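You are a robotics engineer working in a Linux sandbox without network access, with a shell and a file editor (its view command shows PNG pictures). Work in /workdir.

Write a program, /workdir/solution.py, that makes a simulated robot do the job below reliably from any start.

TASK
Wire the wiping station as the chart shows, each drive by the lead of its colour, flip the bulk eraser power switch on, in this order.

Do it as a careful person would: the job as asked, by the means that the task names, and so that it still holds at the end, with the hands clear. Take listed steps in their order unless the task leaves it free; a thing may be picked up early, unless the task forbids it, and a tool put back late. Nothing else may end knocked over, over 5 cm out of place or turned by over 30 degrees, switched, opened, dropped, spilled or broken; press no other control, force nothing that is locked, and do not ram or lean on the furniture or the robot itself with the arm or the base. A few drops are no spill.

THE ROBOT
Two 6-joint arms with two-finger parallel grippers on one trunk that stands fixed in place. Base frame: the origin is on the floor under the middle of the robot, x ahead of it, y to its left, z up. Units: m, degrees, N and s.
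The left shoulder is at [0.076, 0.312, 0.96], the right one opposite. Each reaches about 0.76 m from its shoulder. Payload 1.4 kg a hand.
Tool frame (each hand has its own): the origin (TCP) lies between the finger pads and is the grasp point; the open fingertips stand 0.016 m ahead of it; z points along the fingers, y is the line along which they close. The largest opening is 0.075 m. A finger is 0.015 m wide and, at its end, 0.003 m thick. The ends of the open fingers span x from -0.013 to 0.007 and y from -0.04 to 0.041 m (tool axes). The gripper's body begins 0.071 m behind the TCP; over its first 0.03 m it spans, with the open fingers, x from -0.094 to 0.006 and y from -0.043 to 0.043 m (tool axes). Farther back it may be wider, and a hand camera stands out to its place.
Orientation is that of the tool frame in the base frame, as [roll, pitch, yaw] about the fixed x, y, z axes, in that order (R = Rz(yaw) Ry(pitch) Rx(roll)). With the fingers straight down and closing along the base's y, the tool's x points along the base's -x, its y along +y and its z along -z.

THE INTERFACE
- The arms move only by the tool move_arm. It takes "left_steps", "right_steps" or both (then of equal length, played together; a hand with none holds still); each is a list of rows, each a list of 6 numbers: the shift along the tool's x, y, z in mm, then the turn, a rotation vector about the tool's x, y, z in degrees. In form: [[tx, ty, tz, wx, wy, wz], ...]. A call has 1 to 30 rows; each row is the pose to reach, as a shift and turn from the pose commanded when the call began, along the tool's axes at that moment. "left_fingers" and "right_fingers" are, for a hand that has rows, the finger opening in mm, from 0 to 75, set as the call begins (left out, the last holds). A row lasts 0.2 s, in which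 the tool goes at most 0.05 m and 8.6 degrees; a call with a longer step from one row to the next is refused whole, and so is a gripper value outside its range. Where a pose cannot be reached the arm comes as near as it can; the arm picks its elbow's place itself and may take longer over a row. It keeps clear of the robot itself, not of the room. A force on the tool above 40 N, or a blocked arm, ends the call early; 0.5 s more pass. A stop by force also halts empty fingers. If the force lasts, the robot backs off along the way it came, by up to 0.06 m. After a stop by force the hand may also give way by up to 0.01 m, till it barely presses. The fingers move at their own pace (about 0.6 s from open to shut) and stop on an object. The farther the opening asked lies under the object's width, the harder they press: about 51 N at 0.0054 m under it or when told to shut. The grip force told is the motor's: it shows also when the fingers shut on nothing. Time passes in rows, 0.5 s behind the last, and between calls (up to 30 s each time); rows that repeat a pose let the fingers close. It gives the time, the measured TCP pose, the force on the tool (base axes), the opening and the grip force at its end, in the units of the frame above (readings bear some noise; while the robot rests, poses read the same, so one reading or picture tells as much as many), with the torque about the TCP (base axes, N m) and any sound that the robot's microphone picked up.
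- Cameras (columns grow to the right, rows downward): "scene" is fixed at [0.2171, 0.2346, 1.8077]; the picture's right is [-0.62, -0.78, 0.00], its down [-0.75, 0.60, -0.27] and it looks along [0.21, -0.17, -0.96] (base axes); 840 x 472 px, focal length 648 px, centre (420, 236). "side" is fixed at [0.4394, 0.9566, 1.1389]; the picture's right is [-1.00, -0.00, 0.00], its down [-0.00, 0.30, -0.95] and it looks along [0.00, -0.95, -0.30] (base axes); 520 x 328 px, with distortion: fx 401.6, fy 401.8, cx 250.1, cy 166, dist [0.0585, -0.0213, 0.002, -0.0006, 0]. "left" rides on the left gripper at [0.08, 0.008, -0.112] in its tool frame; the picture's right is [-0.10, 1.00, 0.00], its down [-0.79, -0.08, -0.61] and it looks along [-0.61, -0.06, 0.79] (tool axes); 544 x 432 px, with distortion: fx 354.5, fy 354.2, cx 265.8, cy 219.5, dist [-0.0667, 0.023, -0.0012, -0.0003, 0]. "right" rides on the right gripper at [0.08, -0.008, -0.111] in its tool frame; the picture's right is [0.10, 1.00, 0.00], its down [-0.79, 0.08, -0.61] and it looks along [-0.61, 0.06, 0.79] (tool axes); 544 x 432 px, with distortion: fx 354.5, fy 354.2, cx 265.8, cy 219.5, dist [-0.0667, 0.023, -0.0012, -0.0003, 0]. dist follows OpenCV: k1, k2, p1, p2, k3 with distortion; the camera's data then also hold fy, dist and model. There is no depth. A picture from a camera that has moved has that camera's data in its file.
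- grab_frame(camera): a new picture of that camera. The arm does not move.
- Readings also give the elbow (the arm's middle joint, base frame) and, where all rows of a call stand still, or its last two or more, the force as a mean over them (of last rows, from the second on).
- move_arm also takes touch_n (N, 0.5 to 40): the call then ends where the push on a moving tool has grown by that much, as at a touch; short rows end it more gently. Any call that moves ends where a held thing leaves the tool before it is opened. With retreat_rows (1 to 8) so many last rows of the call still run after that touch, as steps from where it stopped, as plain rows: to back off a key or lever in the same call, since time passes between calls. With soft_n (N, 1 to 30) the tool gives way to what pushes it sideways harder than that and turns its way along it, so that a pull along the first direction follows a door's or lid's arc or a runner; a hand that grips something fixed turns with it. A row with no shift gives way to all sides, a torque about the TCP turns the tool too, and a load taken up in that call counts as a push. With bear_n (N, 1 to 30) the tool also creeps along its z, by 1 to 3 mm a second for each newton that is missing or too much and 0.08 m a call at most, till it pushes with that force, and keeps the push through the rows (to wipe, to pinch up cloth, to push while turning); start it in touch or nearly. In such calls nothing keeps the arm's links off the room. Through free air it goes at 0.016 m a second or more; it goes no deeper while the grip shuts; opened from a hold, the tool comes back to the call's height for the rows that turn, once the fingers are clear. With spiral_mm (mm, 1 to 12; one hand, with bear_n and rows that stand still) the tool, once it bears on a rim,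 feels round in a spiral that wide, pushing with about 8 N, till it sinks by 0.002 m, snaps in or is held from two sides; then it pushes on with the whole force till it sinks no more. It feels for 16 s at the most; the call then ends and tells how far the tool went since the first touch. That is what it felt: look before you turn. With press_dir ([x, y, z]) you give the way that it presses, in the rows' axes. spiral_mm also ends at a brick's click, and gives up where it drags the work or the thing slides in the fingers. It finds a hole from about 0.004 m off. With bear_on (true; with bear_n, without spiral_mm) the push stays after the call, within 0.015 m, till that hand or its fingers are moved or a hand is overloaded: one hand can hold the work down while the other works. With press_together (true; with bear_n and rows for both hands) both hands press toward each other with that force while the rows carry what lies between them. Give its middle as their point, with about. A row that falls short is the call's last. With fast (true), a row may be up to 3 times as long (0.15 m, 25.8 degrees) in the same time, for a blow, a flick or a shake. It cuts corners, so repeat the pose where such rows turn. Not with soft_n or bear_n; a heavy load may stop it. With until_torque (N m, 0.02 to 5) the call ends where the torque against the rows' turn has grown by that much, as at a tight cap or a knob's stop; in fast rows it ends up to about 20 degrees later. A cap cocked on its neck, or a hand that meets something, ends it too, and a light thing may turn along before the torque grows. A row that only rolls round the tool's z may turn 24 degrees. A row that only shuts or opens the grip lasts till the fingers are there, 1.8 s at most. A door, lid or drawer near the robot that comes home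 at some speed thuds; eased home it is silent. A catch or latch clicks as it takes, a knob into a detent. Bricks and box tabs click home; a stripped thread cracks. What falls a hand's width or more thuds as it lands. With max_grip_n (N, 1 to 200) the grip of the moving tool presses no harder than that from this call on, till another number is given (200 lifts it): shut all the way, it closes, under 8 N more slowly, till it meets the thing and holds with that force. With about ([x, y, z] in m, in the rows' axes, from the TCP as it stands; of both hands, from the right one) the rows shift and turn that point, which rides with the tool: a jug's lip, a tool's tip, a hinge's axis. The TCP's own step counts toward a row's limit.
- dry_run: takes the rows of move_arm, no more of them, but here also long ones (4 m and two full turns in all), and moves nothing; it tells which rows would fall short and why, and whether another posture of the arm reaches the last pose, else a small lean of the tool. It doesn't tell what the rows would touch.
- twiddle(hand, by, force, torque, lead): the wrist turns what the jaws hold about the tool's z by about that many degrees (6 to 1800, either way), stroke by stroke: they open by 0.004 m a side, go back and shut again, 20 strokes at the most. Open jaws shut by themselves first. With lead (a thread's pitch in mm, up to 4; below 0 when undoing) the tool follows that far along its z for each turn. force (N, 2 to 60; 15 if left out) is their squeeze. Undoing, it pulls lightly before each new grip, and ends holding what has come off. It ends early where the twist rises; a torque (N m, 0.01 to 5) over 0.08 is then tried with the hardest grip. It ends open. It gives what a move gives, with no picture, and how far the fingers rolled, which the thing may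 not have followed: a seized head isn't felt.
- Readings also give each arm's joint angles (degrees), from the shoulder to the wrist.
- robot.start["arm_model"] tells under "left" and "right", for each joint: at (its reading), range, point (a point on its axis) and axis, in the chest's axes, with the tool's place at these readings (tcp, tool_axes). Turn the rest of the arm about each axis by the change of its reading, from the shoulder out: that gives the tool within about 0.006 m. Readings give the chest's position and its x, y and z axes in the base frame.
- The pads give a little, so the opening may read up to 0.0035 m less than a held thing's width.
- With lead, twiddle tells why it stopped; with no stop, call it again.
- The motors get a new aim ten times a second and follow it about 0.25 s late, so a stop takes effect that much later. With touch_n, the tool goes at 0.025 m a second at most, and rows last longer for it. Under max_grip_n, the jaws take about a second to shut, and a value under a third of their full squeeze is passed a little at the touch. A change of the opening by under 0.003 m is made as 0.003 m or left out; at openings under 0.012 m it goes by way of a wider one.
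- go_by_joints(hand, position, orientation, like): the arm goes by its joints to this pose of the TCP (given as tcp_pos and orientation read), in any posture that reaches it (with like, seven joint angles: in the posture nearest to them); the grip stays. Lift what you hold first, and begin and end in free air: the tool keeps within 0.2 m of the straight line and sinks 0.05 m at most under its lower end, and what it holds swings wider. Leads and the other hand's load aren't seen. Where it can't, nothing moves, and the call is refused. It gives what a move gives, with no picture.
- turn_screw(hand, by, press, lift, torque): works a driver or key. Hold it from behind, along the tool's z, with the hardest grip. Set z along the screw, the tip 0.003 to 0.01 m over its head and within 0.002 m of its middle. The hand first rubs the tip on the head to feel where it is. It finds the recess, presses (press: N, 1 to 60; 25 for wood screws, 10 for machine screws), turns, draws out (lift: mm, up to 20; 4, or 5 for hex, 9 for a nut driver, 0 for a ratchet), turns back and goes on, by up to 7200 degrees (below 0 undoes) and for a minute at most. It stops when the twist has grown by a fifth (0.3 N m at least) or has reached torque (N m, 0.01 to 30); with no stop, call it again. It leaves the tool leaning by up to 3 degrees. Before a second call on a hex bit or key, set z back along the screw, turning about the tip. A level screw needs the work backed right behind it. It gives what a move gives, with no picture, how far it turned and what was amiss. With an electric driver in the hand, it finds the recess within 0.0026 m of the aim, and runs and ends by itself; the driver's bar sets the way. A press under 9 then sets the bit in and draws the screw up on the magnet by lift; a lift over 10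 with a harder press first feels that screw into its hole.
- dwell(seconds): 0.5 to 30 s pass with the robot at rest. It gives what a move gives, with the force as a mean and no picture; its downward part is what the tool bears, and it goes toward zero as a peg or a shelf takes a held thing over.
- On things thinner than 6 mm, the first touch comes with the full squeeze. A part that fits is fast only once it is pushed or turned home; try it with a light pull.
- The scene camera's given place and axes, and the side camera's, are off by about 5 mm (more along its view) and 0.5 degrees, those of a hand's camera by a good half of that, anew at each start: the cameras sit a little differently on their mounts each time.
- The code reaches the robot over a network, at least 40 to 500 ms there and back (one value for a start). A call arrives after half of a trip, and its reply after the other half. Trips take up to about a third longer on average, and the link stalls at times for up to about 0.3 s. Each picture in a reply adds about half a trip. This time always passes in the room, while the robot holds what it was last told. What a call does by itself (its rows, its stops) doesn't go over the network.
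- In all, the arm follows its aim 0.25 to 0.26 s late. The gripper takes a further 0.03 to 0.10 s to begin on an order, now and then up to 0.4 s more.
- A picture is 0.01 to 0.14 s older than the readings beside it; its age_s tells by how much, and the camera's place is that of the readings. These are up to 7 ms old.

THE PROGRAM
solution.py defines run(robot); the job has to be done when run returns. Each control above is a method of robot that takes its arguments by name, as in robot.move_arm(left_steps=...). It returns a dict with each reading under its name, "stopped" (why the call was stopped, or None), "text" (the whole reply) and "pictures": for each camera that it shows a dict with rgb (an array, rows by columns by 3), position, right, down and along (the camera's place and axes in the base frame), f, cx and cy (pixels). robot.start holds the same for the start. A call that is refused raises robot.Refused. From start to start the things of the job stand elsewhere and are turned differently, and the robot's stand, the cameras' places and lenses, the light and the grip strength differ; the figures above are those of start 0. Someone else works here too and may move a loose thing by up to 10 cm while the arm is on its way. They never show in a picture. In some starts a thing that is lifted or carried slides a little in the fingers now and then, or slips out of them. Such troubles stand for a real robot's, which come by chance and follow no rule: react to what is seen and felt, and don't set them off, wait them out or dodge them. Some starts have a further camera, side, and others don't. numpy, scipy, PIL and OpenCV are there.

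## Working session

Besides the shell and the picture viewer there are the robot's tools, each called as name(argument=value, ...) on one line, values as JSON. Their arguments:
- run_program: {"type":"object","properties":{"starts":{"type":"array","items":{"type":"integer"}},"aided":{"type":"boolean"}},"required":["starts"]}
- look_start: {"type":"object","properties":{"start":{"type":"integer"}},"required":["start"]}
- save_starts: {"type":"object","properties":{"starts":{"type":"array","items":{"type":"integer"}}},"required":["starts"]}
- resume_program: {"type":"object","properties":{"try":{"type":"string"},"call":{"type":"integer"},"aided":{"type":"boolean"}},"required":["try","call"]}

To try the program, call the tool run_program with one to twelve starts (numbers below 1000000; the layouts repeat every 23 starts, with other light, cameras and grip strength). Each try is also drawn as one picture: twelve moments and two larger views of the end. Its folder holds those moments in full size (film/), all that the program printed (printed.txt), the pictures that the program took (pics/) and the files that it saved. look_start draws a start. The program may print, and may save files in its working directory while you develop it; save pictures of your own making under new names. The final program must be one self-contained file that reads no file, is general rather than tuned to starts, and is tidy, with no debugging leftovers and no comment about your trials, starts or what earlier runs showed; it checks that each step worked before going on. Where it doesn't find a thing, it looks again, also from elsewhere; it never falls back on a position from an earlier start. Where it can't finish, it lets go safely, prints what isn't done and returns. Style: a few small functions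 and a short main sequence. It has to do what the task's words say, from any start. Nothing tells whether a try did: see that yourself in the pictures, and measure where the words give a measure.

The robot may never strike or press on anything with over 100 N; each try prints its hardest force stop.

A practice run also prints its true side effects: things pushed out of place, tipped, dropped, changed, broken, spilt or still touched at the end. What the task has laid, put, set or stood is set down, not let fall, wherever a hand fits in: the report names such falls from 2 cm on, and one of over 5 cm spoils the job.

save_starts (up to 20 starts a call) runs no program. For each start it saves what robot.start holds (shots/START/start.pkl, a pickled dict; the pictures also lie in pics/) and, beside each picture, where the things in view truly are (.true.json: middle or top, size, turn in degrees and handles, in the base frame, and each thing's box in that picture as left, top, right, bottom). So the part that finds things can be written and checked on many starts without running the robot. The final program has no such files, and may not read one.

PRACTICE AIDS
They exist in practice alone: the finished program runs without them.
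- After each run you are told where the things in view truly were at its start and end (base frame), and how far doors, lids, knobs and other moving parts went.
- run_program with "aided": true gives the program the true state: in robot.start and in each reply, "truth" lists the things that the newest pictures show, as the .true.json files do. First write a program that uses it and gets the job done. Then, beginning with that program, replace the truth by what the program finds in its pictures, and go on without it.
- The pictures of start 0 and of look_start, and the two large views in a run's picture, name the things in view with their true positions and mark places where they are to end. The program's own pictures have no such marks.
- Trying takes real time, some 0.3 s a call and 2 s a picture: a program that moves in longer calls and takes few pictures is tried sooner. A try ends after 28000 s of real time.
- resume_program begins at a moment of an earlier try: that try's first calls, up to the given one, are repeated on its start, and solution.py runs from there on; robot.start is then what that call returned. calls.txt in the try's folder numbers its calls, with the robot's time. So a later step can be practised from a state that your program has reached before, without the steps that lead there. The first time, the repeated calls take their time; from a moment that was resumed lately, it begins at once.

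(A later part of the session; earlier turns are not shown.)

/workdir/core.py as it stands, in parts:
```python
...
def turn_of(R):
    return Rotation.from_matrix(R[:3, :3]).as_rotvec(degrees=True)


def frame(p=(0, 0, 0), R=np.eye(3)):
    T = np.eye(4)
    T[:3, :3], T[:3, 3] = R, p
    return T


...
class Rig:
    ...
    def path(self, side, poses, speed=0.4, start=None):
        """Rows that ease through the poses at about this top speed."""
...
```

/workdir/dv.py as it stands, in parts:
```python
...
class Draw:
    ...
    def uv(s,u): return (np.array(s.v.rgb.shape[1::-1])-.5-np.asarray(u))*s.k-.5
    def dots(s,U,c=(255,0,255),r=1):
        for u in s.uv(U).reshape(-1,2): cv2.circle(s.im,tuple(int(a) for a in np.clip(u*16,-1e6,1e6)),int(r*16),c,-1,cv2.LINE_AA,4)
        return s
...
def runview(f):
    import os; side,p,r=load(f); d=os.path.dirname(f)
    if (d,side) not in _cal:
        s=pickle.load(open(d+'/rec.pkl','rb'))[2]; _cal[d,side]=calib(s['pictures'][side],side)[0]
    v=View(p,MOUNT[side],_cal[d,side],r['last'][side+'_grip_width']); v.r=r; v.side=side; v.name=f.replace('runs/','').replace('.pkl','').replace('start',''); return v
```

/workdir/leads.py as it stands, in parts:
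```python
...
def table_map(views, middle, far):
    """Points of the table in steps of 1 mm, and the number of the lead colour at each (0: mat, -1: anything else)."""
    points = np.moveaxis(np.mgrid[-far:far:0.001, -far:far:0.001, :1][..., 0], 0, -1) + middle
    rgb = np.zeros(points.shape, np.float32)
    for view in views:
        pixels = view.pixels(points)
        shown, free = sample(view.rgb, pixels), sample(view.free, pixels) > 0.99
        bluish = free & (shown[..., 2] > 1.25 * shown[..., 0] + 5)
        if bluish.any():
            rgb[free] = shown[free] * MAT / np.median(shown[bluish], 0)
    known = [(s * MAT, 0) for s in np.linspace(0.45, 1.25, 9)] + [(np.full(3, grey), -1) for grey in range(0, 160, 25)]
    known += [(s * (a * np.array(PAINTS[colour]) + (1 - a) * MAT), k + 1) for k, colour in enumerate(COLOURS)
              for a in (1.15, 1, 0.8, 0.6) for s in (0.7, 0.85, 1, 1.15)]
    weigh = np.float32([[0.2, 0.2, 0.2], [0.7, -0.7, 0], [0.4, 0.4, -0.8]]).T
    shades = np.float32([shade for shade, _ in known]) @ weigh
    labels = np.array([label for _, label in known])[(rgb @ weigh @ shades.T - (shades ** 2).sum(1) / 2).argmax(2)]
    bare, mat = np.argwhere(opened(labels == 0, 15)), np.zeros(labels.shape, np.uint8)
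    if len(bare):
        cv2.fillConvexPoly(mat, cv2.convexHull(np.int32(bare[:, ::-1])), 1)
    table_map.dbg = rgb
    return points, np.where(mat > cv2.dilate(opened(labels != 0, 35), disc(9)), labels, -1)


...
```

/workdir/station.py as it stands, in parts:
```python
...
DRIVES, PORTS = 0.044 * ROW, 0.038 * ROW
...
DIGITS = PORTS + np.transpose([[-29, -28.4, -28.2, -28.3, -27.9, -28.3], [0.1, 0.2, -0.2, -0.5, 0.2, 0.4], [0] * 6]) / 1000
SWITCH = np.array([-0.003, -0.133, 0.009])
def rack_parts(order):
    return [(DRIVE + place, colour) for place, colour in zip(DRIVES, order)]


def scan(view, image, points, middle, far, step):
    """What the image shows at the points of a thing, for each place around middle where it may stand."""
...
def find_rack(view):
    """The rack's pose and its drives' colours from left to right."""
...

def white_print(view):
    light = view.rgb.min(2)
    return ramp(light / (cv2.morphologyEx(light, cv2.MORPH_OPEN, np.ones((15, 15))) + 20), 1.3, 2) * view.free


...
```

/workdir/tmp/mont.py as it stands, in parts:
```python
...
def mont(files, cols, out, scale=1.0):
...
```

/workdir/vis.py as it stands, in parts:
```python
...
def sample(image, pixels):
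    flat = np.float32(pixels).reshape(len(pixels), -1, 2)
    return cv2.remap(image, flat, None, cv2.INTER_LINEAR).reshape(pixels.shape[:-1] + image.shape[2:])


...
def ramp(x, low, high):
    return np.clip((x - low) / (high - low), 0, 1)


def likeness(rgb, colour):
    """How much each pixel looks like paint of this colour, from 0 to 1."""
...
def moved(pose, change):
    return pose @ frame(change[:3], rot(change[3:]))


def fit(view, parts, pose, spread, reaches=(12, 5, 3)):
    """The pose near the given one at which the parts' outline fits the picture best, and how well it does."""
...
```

View /workdir/tmp/a.png

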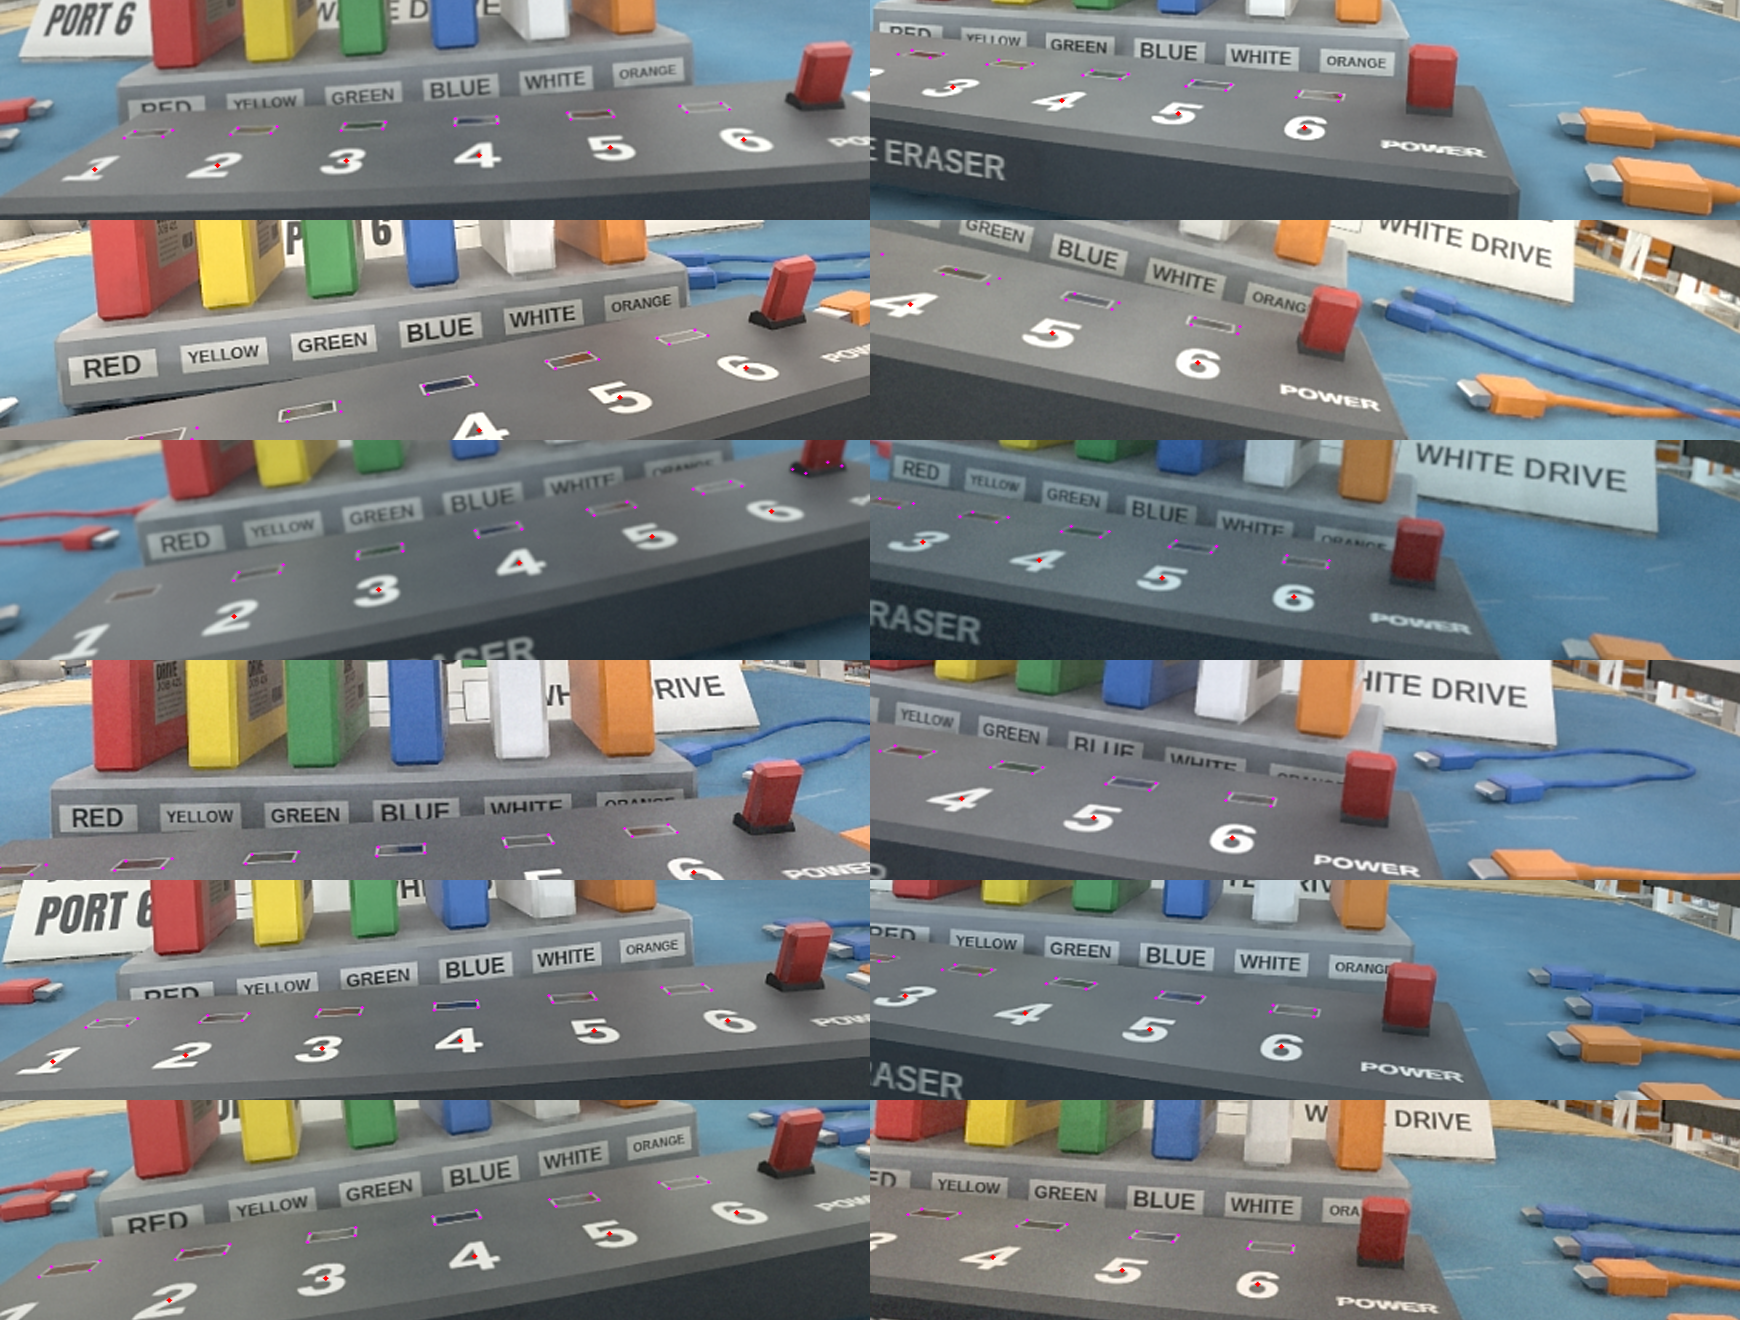

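```bash
cd /workdir && python3 - <<'E'
s=open('station.py').read()
s=s[:s.index('def white_print')]+'''def sheet(low, high, step=0.001):
    """A grid of points in the plane z = 0."""
    return np.moveaxis(np.mgrid[low[0]:high[0]:step, low[1]:high[1]:step, :1][..., 0], 0, -1)


FACE = sheet((-0.042, -0.15), (-0.014, 0.112))


def white_print(view):
    light = view.rgb.min(2)
    return ramp(light / (cv2.morphologyEx(light, cv2.MORPH_OPEN, np.ones((25, 25))) + 20), 1.25, 1.9) * view.free


def fit_digits(view, pose, spread):
    """The pose near the given one at which the hub's digits fit the picture, and how many of them do."""
    light, change, spread = view.rgb.min(2), np.zeros(6), np.array(spread, float)
    patch = sheet((-0.012, -0.012), (0.0121, 0.0121), 0.0005).reshape(-1, 3)
    for tolerance in (10, 5, 2, 1, 1):
        now = moved(pose, change * spread)
        pixels = view.pixels(at(now, DIGITS[:, None] + patch))
        shown = sample(light, pixels)
        ground, white = np.percentile(shown, (40, 95), axis=1)[..., None]
        ink = ramp((shown - ground) / (white - ground + 1), 0.3, 0.7)
        place = lambda T, points=DIGITS: view.pixels(at(T, points)).ravel()
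        misses = place(now, DIGITS + ink @ patch / (ink.sum(1)[:, None] + 1e-6)) - place(now)
        seen = (abs(ink.mean(1) - 0.22) < 0.08) & (white > 1.3 * ground)[:, 0] & (sample(view.free, pixels).mean(1) > 0.95)
        weights = seen / (1 + (norm(misses.reshape(6, 2), axis=1) / tolerance) ** 2)
        slopes = np.array([place(moved(pose, (change + 0.01 * e) * spread)) - place(now) for e in np.eye(6)]) / 0.01
        weighted = slopes * np.repeat(weights, 2)
        change += np.linalg.solve(weighted @ slopes.T + 0.25 * np.eye(6), weighted @ misses - 0.25 * change)
    fit_digits.dbg = ink.mean(1), misses
    return moved(pose, change * spread), (weights > 0.3).sum()


def find_hub(view, rack):
    """The hub's pose in front of the rack, how many digits were seen, and a picture of its print."""
    ink = white_print(view)
    maps = np.dstack([cv2.GaussianBlur(a, (0, 0), 4) for a in (ink, likeness(view.rgb, "red"))])
    spots = np.r_[DIGITS, DIGITS + [0, 0.019, 0], [SWITCH]]
    shown, pose = scan(view, maps, spots, rack @ frame([-0.105, 0, -0.077]), (0.04, 0.07), 0.004)
    best = (shown[:, :6, 0].sum(1) - shown[:, 6:12, 0].sum(1) + shown[:, 12, 1]).argmax()
    hub, digits = fit_digits(view, pose(best), [0.01, 0.01, 0.003, 0.3, 0.3, 3])
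    return hub, digits, sample(ink, view.pixels(at(hub, FACE)))


def refit_hub(view, hub, face):
    """The hub's pose from a close view, or None."""
    ink, around, found = white_print(view), sheet((-0.067, -0.19), (0.011, 0.152)), []
    height = at(inv(hub), view.eye[:3, 3])[2]
    for dz in height * (1 - np.exp(np.arange(-0.45, 0.45, 0.025))):
        shown = sample(ink, view.pixels(at(hub, around + [0, 0, dz])))
        _, score, _, (y, x) = cv2.minMaxLoc(cv2.matchTemplate(shown, face, cv2.TM_CCOEFF_NORMED))
        found.append((score, *(around[x, y] - FACE[0, 0] + [0, 0, dz])))
    score, *shift = max(found)
    hub, digits = fit_digits(view, hub @ frame(shift), [0.005, 0.005, 0.005, 1.5, 0.5, 1.5])
    refit_hub.dbg = score, digits
    return hub if digits >= 2 and score > 0.3 else None


def refit_rack(view, rack, order):
    """The rack's pose from a close view, or None."""
    rack, quality = fit(view, rack_parts(order), rack, [0.008] * 3 + [2] * 3, (40, 20, 8, 3))
    refit_rack.dbg = quality
    return rack if quality > 0.6 else None
'''
open('station.py','w').write(s)
s=open('leads.py').read()
s=s.replace("np.moveaxis(np.mgrid[-far:far:0.001, -far:far:0.001, :1][..., 0], 0, -1) + middle","sheet((-far, -far), (far, far)) + middle")
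open('leads.py','w').write(s)
E
cat > tmp/h1.py <<'E'
import sys; sys.path.insert(0,'/workdir')
from dv import *
from job import *
RIM=np.array([[-3.2,-7,0],[3.2,-7,0],[3.2,7,0],[-3.2,7,0]])/1000
ims=[]; M=[]
for n in range(12):
  v=runview(glob.glob(f'runs/017_start{n}/p*_rS2.pkl')[0]); rack,order,q=find_rack(v); hub,k,face=find_hub(v,rack); M.append(inv(hub)[:3,:3]@np.zeros(3)); i0=fit_digits.dbg[0].round(2)
  for h in 'lr':
    w=runview(glob.glob(f'runs/017_start{n}/p*_{h}hub.pkl')[0]); t=time.time()
    H=refit_hub(w,hub,face); t=time.time()-t
    if H is None: print(n,h,'none',refit_hub.dbg,fit_digits.dbg); continue
    print(n,h,k,np.round(refit_hub.dbg,2),((H-hub)[:3,3]*1000).round(1),turn_of(inv(hub)@H).round(1),fit_digits.dbg[0].round(2),fit_digits.dbg[1].round(1),f'{t:.2f}')
    d=Draw(w,1.6,.7)
    for p in PORTS: d.dots(w.pixels(at(H,p+RIM)),r=1)
    d.dots(w.pixels(at(H,DIGITS)),(0,0,255),2)
    c=d.uv(w.pixels(at(H,PORTS[3])))[1]; ims.append(d.im[int(c)-70:int(c)+70])
print(i0)
mont(ims[:16],2,'tmp/a.png',1)
E
python3 tmp/h1.py
```

```text
0 l 6 [0.33 5.  ] [ 2.9 34.6  0.1] [ 3.   0.  -3.7] [0.19 0.15 0.18 0.17 0.17 0.18] [-25.7   6.9  -1.1   0.2   0.4   0.1   0.6   0.1  -1.3  -0.4   0.2   0. ] 0.09
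0 r 6 [0.72 4.  ] [-2.5  1.8 -1.6] [-0.9  0.  -1.2] [0.   0.26 0.18 0.18 0.2  0.2 ] [  0.    0.  -19.9   2.2  -0.1  -0.1  -0.    0.1   0.3   0.   -0.2  -0. ] 0.09
1 l none (0.2907642424106598, np.int64(2)) (array([0.    , 0.    , 0.3364, 0.1722, 0.1744, 0.1851]), array([  0.    ,   0.    ,   0.    ,   0.    , -12.691 ,  14.4315,   6.0796,  -0.8926,  -0.1315,  -0.4145,   0.128 ,   0.4335]))
1 r 6 [0.67 2.  ] [ 5.6 -3.7  6.3] [ 0.2  0.  -0. ] [0.   0.   0.   0.19 0.2  0.2 ] [ 0.   0.   0.   0.   0.   0.   2.2  0.6 -0.   0.   0.  -0. ] 0.09
2 l 6 [0.32 6.  ] [-12.9 -17.2   9.4] [-4.1 -0.1  1.4] [0.17 0.21 0.21 0.21 0.24 0.24] [-0.   0.1 -0.  -0.2  0.  -0.1 -0.1  0.   0.1  0.2  0.  -0. ] 0.09
2 r 6 [0.59 4.  ] [-3.6  4.1  2.7] [ 1. -0. -0.] [0.   0.01 0.19 0.19 0.19 0.2 ] [  0.    0.  -38.5   3.1   0.    0.   -0.1   0.   -0.1  -0.    0.1  -0. ] 0.09
3 l 6 [0.48 3.  ] [ 3.6  0.2 -7.1] [ 1.1  0.  -1.4] [0.01 0.14 0.16 0.16 0.18 0.18] [-52.   17.7  -3.    1.1  -0.4  -0.2  -0.1   0.1   0.3  -0.   -0.1  -0. ] 0.09
3 r 6 [0.64 3.  ] [-0.3 -0.8  0.5] [-0.5  0.   0.3] [0.   0.   0.15 0.18 0.19 0.19] [  0.    0.    0.    0.  -29.9   2.9   0.    0.    0.   -0.   -0.    0. ] 0.09
4 l 6 [0.37 4.  ] [ 9.  37.6 -0.6] [ 2.8  0.  -1.6] [0.   0.14 0.17 0.17 0.17 0.19] [ 0.   0.  -3.6  0.3 -0.2  0.2  1.   0.1 -0.9 -0.4  0.2  0.1] 0.09
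4 r 6 [0.64 3.  ] [ 2.6  1.6 -1.6] [-0.6 -0.   0.2] [0.   0.   0.17 0.18 0.19 0.19] [ 0.   0.   0.   0.  -0.2 -0.1  0.  -0.   0.   0.  -0.   0. ] 0.09
5 l 6 [0.69 5.  ] [ 2.9  1.2 11.4] [ 0.5  0.  -0. ] [0.33 0.2  0.2  0.2  0.22 0.22] [-13.4   4.5   0.    0.1  -0.   -0.1  -0.1   0.    0.2   0.1  -0.1  -0.1] 0.09
5 r 6 [0.77 3.  ] [ 5.2  6.6 -2.2] [-0.1 -0.  -0.2] [0.   0.   0.23 0.18 0.19 0.19] [  0.    0.    0.    0.  -14.4   2.1  -0.1   0.    0.1  -0.   -0.    0. ] 0.09
6 l 6 [0.82 5.  ] [-0.8 -1.5  7.6] [-0.1 -0.  -0.5] [0.14 0.2  0.19 0.2  0.21 0.22] [-3.8  2.3 -0.  -0.  -0.  -0.  -0.1  0.1  0.2  0.1 -0.1 -0.1] 0.09
6 r 6 [0.76 3.  ] [ 2.8  5.3 -0.5] [ 0.2 -0.  -0.3] [0.   0.   0.14 0.18 0.19 0.2 ] [ 0.   0.   0.   0.  -5.1  1.3 -0.   0.   0.1  0.  -0.  -0. ] 0.09
7 l 6 [0.44 3.  ] [ -3.8 -26.2 -12.6] [-2.4 -0.   0. ] [0.   0.3  0.12 0.15 0.17 0.17] [  0.    0.  -13.9  17.2  -4.8   1.8  -0.3  -0.    1.   -0.1  -0.3   0.1] 0.09
7 r 6 [0.56 2.  ] [ -9.6 -10.1   4.8] [-0.9 -0.   0.2] [0.   0.   0.   0.18 0.19 0.2 ] [ 0.   0.   0.   0.   0.   0.  -0.9 -0.4  0.  -0.1 -0.   0.1] 0.09
8 l 6 [0.31 5.  ] [  1.7 -16.7 -13.5] [-3.3 -0.   1.4] [0.26 0.16 0.16 0.16 0.18 0.18] [-16.7   7.3  -0.   -0.1   0.   -0.1  -0.1   0.1   0.1   0.   -0.1   0. ] 0.09
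8 r 6 [0.65 3.  ] [-8.4 -5.4  2.8] [-0.6  0.  -0.2] [0.   0.   0.21 0.18 0.2  0.21] [  0.    0.    0.    0.  -26.5   2.1  -0.   -0.1   0.1   0.1  -0.1  -0. ] 0.09
9 l none (0.29193389415740967, np.int64(1)) (array([0.0791, 0.1077, 0.0842, 0.1823, 0.1094, 0.3983]), array([-40.6967,  11.1894,  -4.9956,   3.6602,  -2.0444,  -7.3065,   0.0012,   0.0044,   0.6793,   6.4243,  11.6715,   4.6912]))
9 r 6 [0.72 3.  ] [1.8 0.1 3.6] [0.4 0.  0.4] [0.   0.   0.03 0.2  0.21 0.21] [  0.    0.    0.    0.  -39.7   2.6   0.1   0.1  -0.2  -0.1   0.1   0. ] 0.09
10 l 6 [0.36 4.  ] [-1.8  8.4  2.2] [ 3.4  0.  -1.1] [0.   0.27 0.17 0.18 0.2  0.19] [  0.    0.  -12.5   5.4   0.1   0.   -0.2   0.1   0.   -0.   -0.   -0.1] 0.09
10 r 6 [0.7 2. ] [-0.2  4.8 -3.5] [-0.2  0.   0. ] [0.   0.   0.   0.18 0.19 0.2 ] [ 0.   0.   0.   0.   0.   0.  -1.  -0.2  0.  -0.  -0.   0. ] 0.09
11 l none (0.39518019556999207, np.int64(0)) (array([0.    , 0.    , 0.    , 0.1739, 0.196 , 0.1937]), array([ 0.    ,  0.    ,  0.    ,  0.    ,  0.    ,  0.    , -1.6291, 18.1576,  6.8731,  4.6735, -0.2968, -0.0935]))
11 r 6 [0.72 3.  ] [-6.   0.6  0.4] [-0.3 -0.  -0.8] [0.   0.   0.01 0.17 0.19 0.19] [  0.    0.    0.    0.  -53.1  11.3  -0.1  -0.    0.3   0.   -0.1  -0. ] 0.09
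[0.15 0.18 0.17 0.18 0.2  0.2 ]
```

```bash
cd /workdir && python3 - <<'E'
s=open('station.py').read()
s=s.replace("abs(ink.mean(1) - 0.22) < 0.08","abs(ink.mean(1) - 0.19) < 0.06")
a=s.index("def refit_hub"); b=s.index("def refit_rack")
s=s[:a]+'''def refit_hub(view, hub, face, port):
    """The hub's pose from a close view of one port, or None."""
    near = abs(FACE[0, :, 1] - port[1]) < 0.06
    corner, ink, found = FACE[0, near][0], white_print(view), []
    around = sheet(corner - 0.025, FACE[-1, near][-1] + 0.025)
    for dz in at(inv(hub), view.eye[:3, 3])[2] * (1 - np.exp(np.arange(-0.4, 0.4, 0.025))):
        shown = sample(ink, view.pixels(at(hub, around + [0, 0, dz])))
        _, score, _, (y, x) = cv2.minMaxLoc(cv2.matchTemplate(shown, face[:, near], cv2.TM_CCOEFF_NORMED))
        found.append((score, *(around[x, y] - corner + [0, 0, dz])))
    score, *shift = max(found)
    hub, digits = fit_digits(view, hub @ frame(shift), [0.005, 0.005, 0.005, 1.5, 0.5, 1.5])
    refit_hub.dbg = score, digits
    return hub if digits >= 2 and score > 0.55 else None


'''+s[b:]
open('station.py','w').write(s)
s=open('tmp/h1.py').read()
s=s.replace("""  v=runview(glob.glob(f'runs/017_start{n}/p*_rS2.pkl')[0]); rack,order,q=find_rack(v); hub,k,face=find_hub(v,rack); M.append(inv(hub)[:3,:3]@np.zeros(3)); i0=fit_digits.dbg[0].round(2)
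  for h in 'lr':
""","""  for h in 'lr':
    v=runview(glob.glob(f'runs/017_start{n}/p*_{h}S2.pkl')[0]); rack,order,q=find_rack(v); hub,k,face=find_hub(v,rack); i0=fit_digits.dbg[0].round(2)
""").replace("H=refit_hub(w,hub,face);","port=PORTS[np.argmin(abs(at(hub,PORTS)[:,1]-w.hand[1,3]))]; refit_hub(w,hub@frame([0,.04,0]),face,port-[0,.038,0]); wrong=refit_hub.dbg[0]; H=refit_hub(w,hub,face,port);").replace("fit_digits.dbg[1].round(1),f'{t:.2f}'","f'wrong {wrong:.2f}'")
open('tmp/h1.py','w').write(s)
E
python3 tmp/h1.py
```

```text
0 l 6 [0.97 6.  ] [-1.1 -5.9 -1.5] [0.2 0.  0.6] [0.16 0.2  0.19 0.18 0.2  0.21] wrong 0.71
0 r 6 [0.91 4.  ] [-2.6  1.7 -1.5] [-0.9 -0.  -1.3] [0.   0.26 0.18 0.18 0.2  0.2 ] wrong 0.57
1 l 2 [0.8 3. ] [ 5.8 -0.4  0.2] [ 0.5  0.  -0.5] [0.   0.31 0.18 0.18 0.19 0.19] wrong 0.69
1 r 6 [0.91 2.  ] [ 5.7 -3.7  6.3] [ 0.2  0.  -0.1] [0.   0.   0.   0.19 0.2  0.2 ] wrong 0.58
2 l 6 [0.97 6.  ] [-7.6  8.4  7.6] [-0.2  0.  -0.6] [0.17 0.2  0.2  0.2  0.23 0.23] wrong 0.71
2 r 6 [0.82 4.  ] [-3.5  4.2  2.7] [1. 0. 0.] [0.   0.01 0.19 0.19 0.19 0.2 ] wrong 0.58
3 l 6 [0.91 3.  ] [ 5.  -3.5 -2.9] [ 0.5  0.  -0.3] [0.02 0.16 0.17 0.17 0.19 0.19] wrong 0.59
3 r 6 [0.86 3.  ] [-0.3 -0.8  0.5] [-0.5 -0.   0.2] [0.   0.   0.15 0.18 0.19 0.19] wrong 0.54
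4 l 6 [0.87 6.  ] [ 2.9 -4.5 -1.8] [0.7 0.  0.4] [0.14 0.17 0.17 0.17 0.19 0.19] wrong 0.70
4 r 6 [0.85 3.  ] [ 2.6  1.6 -1.6] [-0.6 -0.   0.1] [0.   0.   0.17 0.18 0.19 0.19] wrong 0.56
5 l 6 [0.91 5.  ] [-6.1 -0.4  2.1] [-0.   0.   0.9] [0.32 0.17 0.17 0.17 0.19 0.19] wrong 0.68
5 r 6 [0.93 3.  ] [ 5.2  6.6 -2.2] [-0.1 -0.  -0.2] [0.   0.   0.23 0.18 0.19 0.19] wrong 0.57
6 l 6 [0.98 5.  ] [-4.7  1.3  1.9] [ 0.2 -0.   0.6] [0.13 0.18 0.18 0.18 0.2  0.2 ] wrong 0.70
6 r 6 [0.91 3.  ] [ 2.8  5.3 -0.5] [ 0.2 -0.  -0.3] [0.   0.   0.14 0.18 0.19 0.2 ] wrong 0.56
7 l 3 [0.89 3.  ] [ 1.9 -5.4 -0.3] [-0.6 -0.  -0.2] [0.   0.3  0.15 0.18 0.19 0.19] wrong 0.69
7 r 6 [0.78 2.  ] [ -9.9 -10.1   5. ] [-0.8 -0.   0.4] [0.   0.   0.   0.18 0.19 0.2 ] wrong 0.52
8 l 6 [0.67 5.  ] [  5.8 -12.1  -2.9] [-2.2 -0.  -0.3] [0.27 0.18 0.17 0.18 0.19 0.2 ] wrong 0.64
8 r 6 [0.89 3.  ] [-8.4 -5.4  2.9] [-0.6 -0.  -0.2] [0.   0.   0.21 0.18 0.2  0.2 ] wrong 0.95
9 l 4 [0.68 5.  ] [-3.5 -7.4  0.5] [-2.1 -0.  -0.2] [0.02 0.16 0.16 0.17 0.18 0.18] wrong 0.50
9 r 6 [0.92 3.  ] [1.8 0.1 3.6] [0.4 0.  0.4] [0.   0.   0.03 0.2  0.21 0.21] wrong 0.54
10 l 6 [0.82 4.  ] [ -1.1 -10.8  -3.8] [-0.9 -0.   0.7] [0.   0.27 0.17 0.18 0.2  0.19] wrong 0.57
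10 r 6 [0.92 2.  ] [-0.2  4.8 -3.5] [-0.2  0.   0. ] [0.   0.   0.   0.18 0.19 0.2 ] wrong 0.56
11 l none (0.704865038394928, np.int64(1)) (array([0.    , 0.    , 0.0125, 0.0977, 0.1914, 0.1914]), array([  0.    ,   0.    ,   0.    ,   0.    , -26.2494,  25.2035,   0.6542,   9.2331,  -0.0105,  -0.0025,   0.3172,  -0.2966]))
11 r 6 [0.95 3.  ] [-6.   0.6  0.4] [-0.3 -0.  -0.8] [0.   0.   0.01 0.17 0.19 0.19] wrong 0.57
[0.15 0.18 0.17 0.18 0.2  0.2 ]
```

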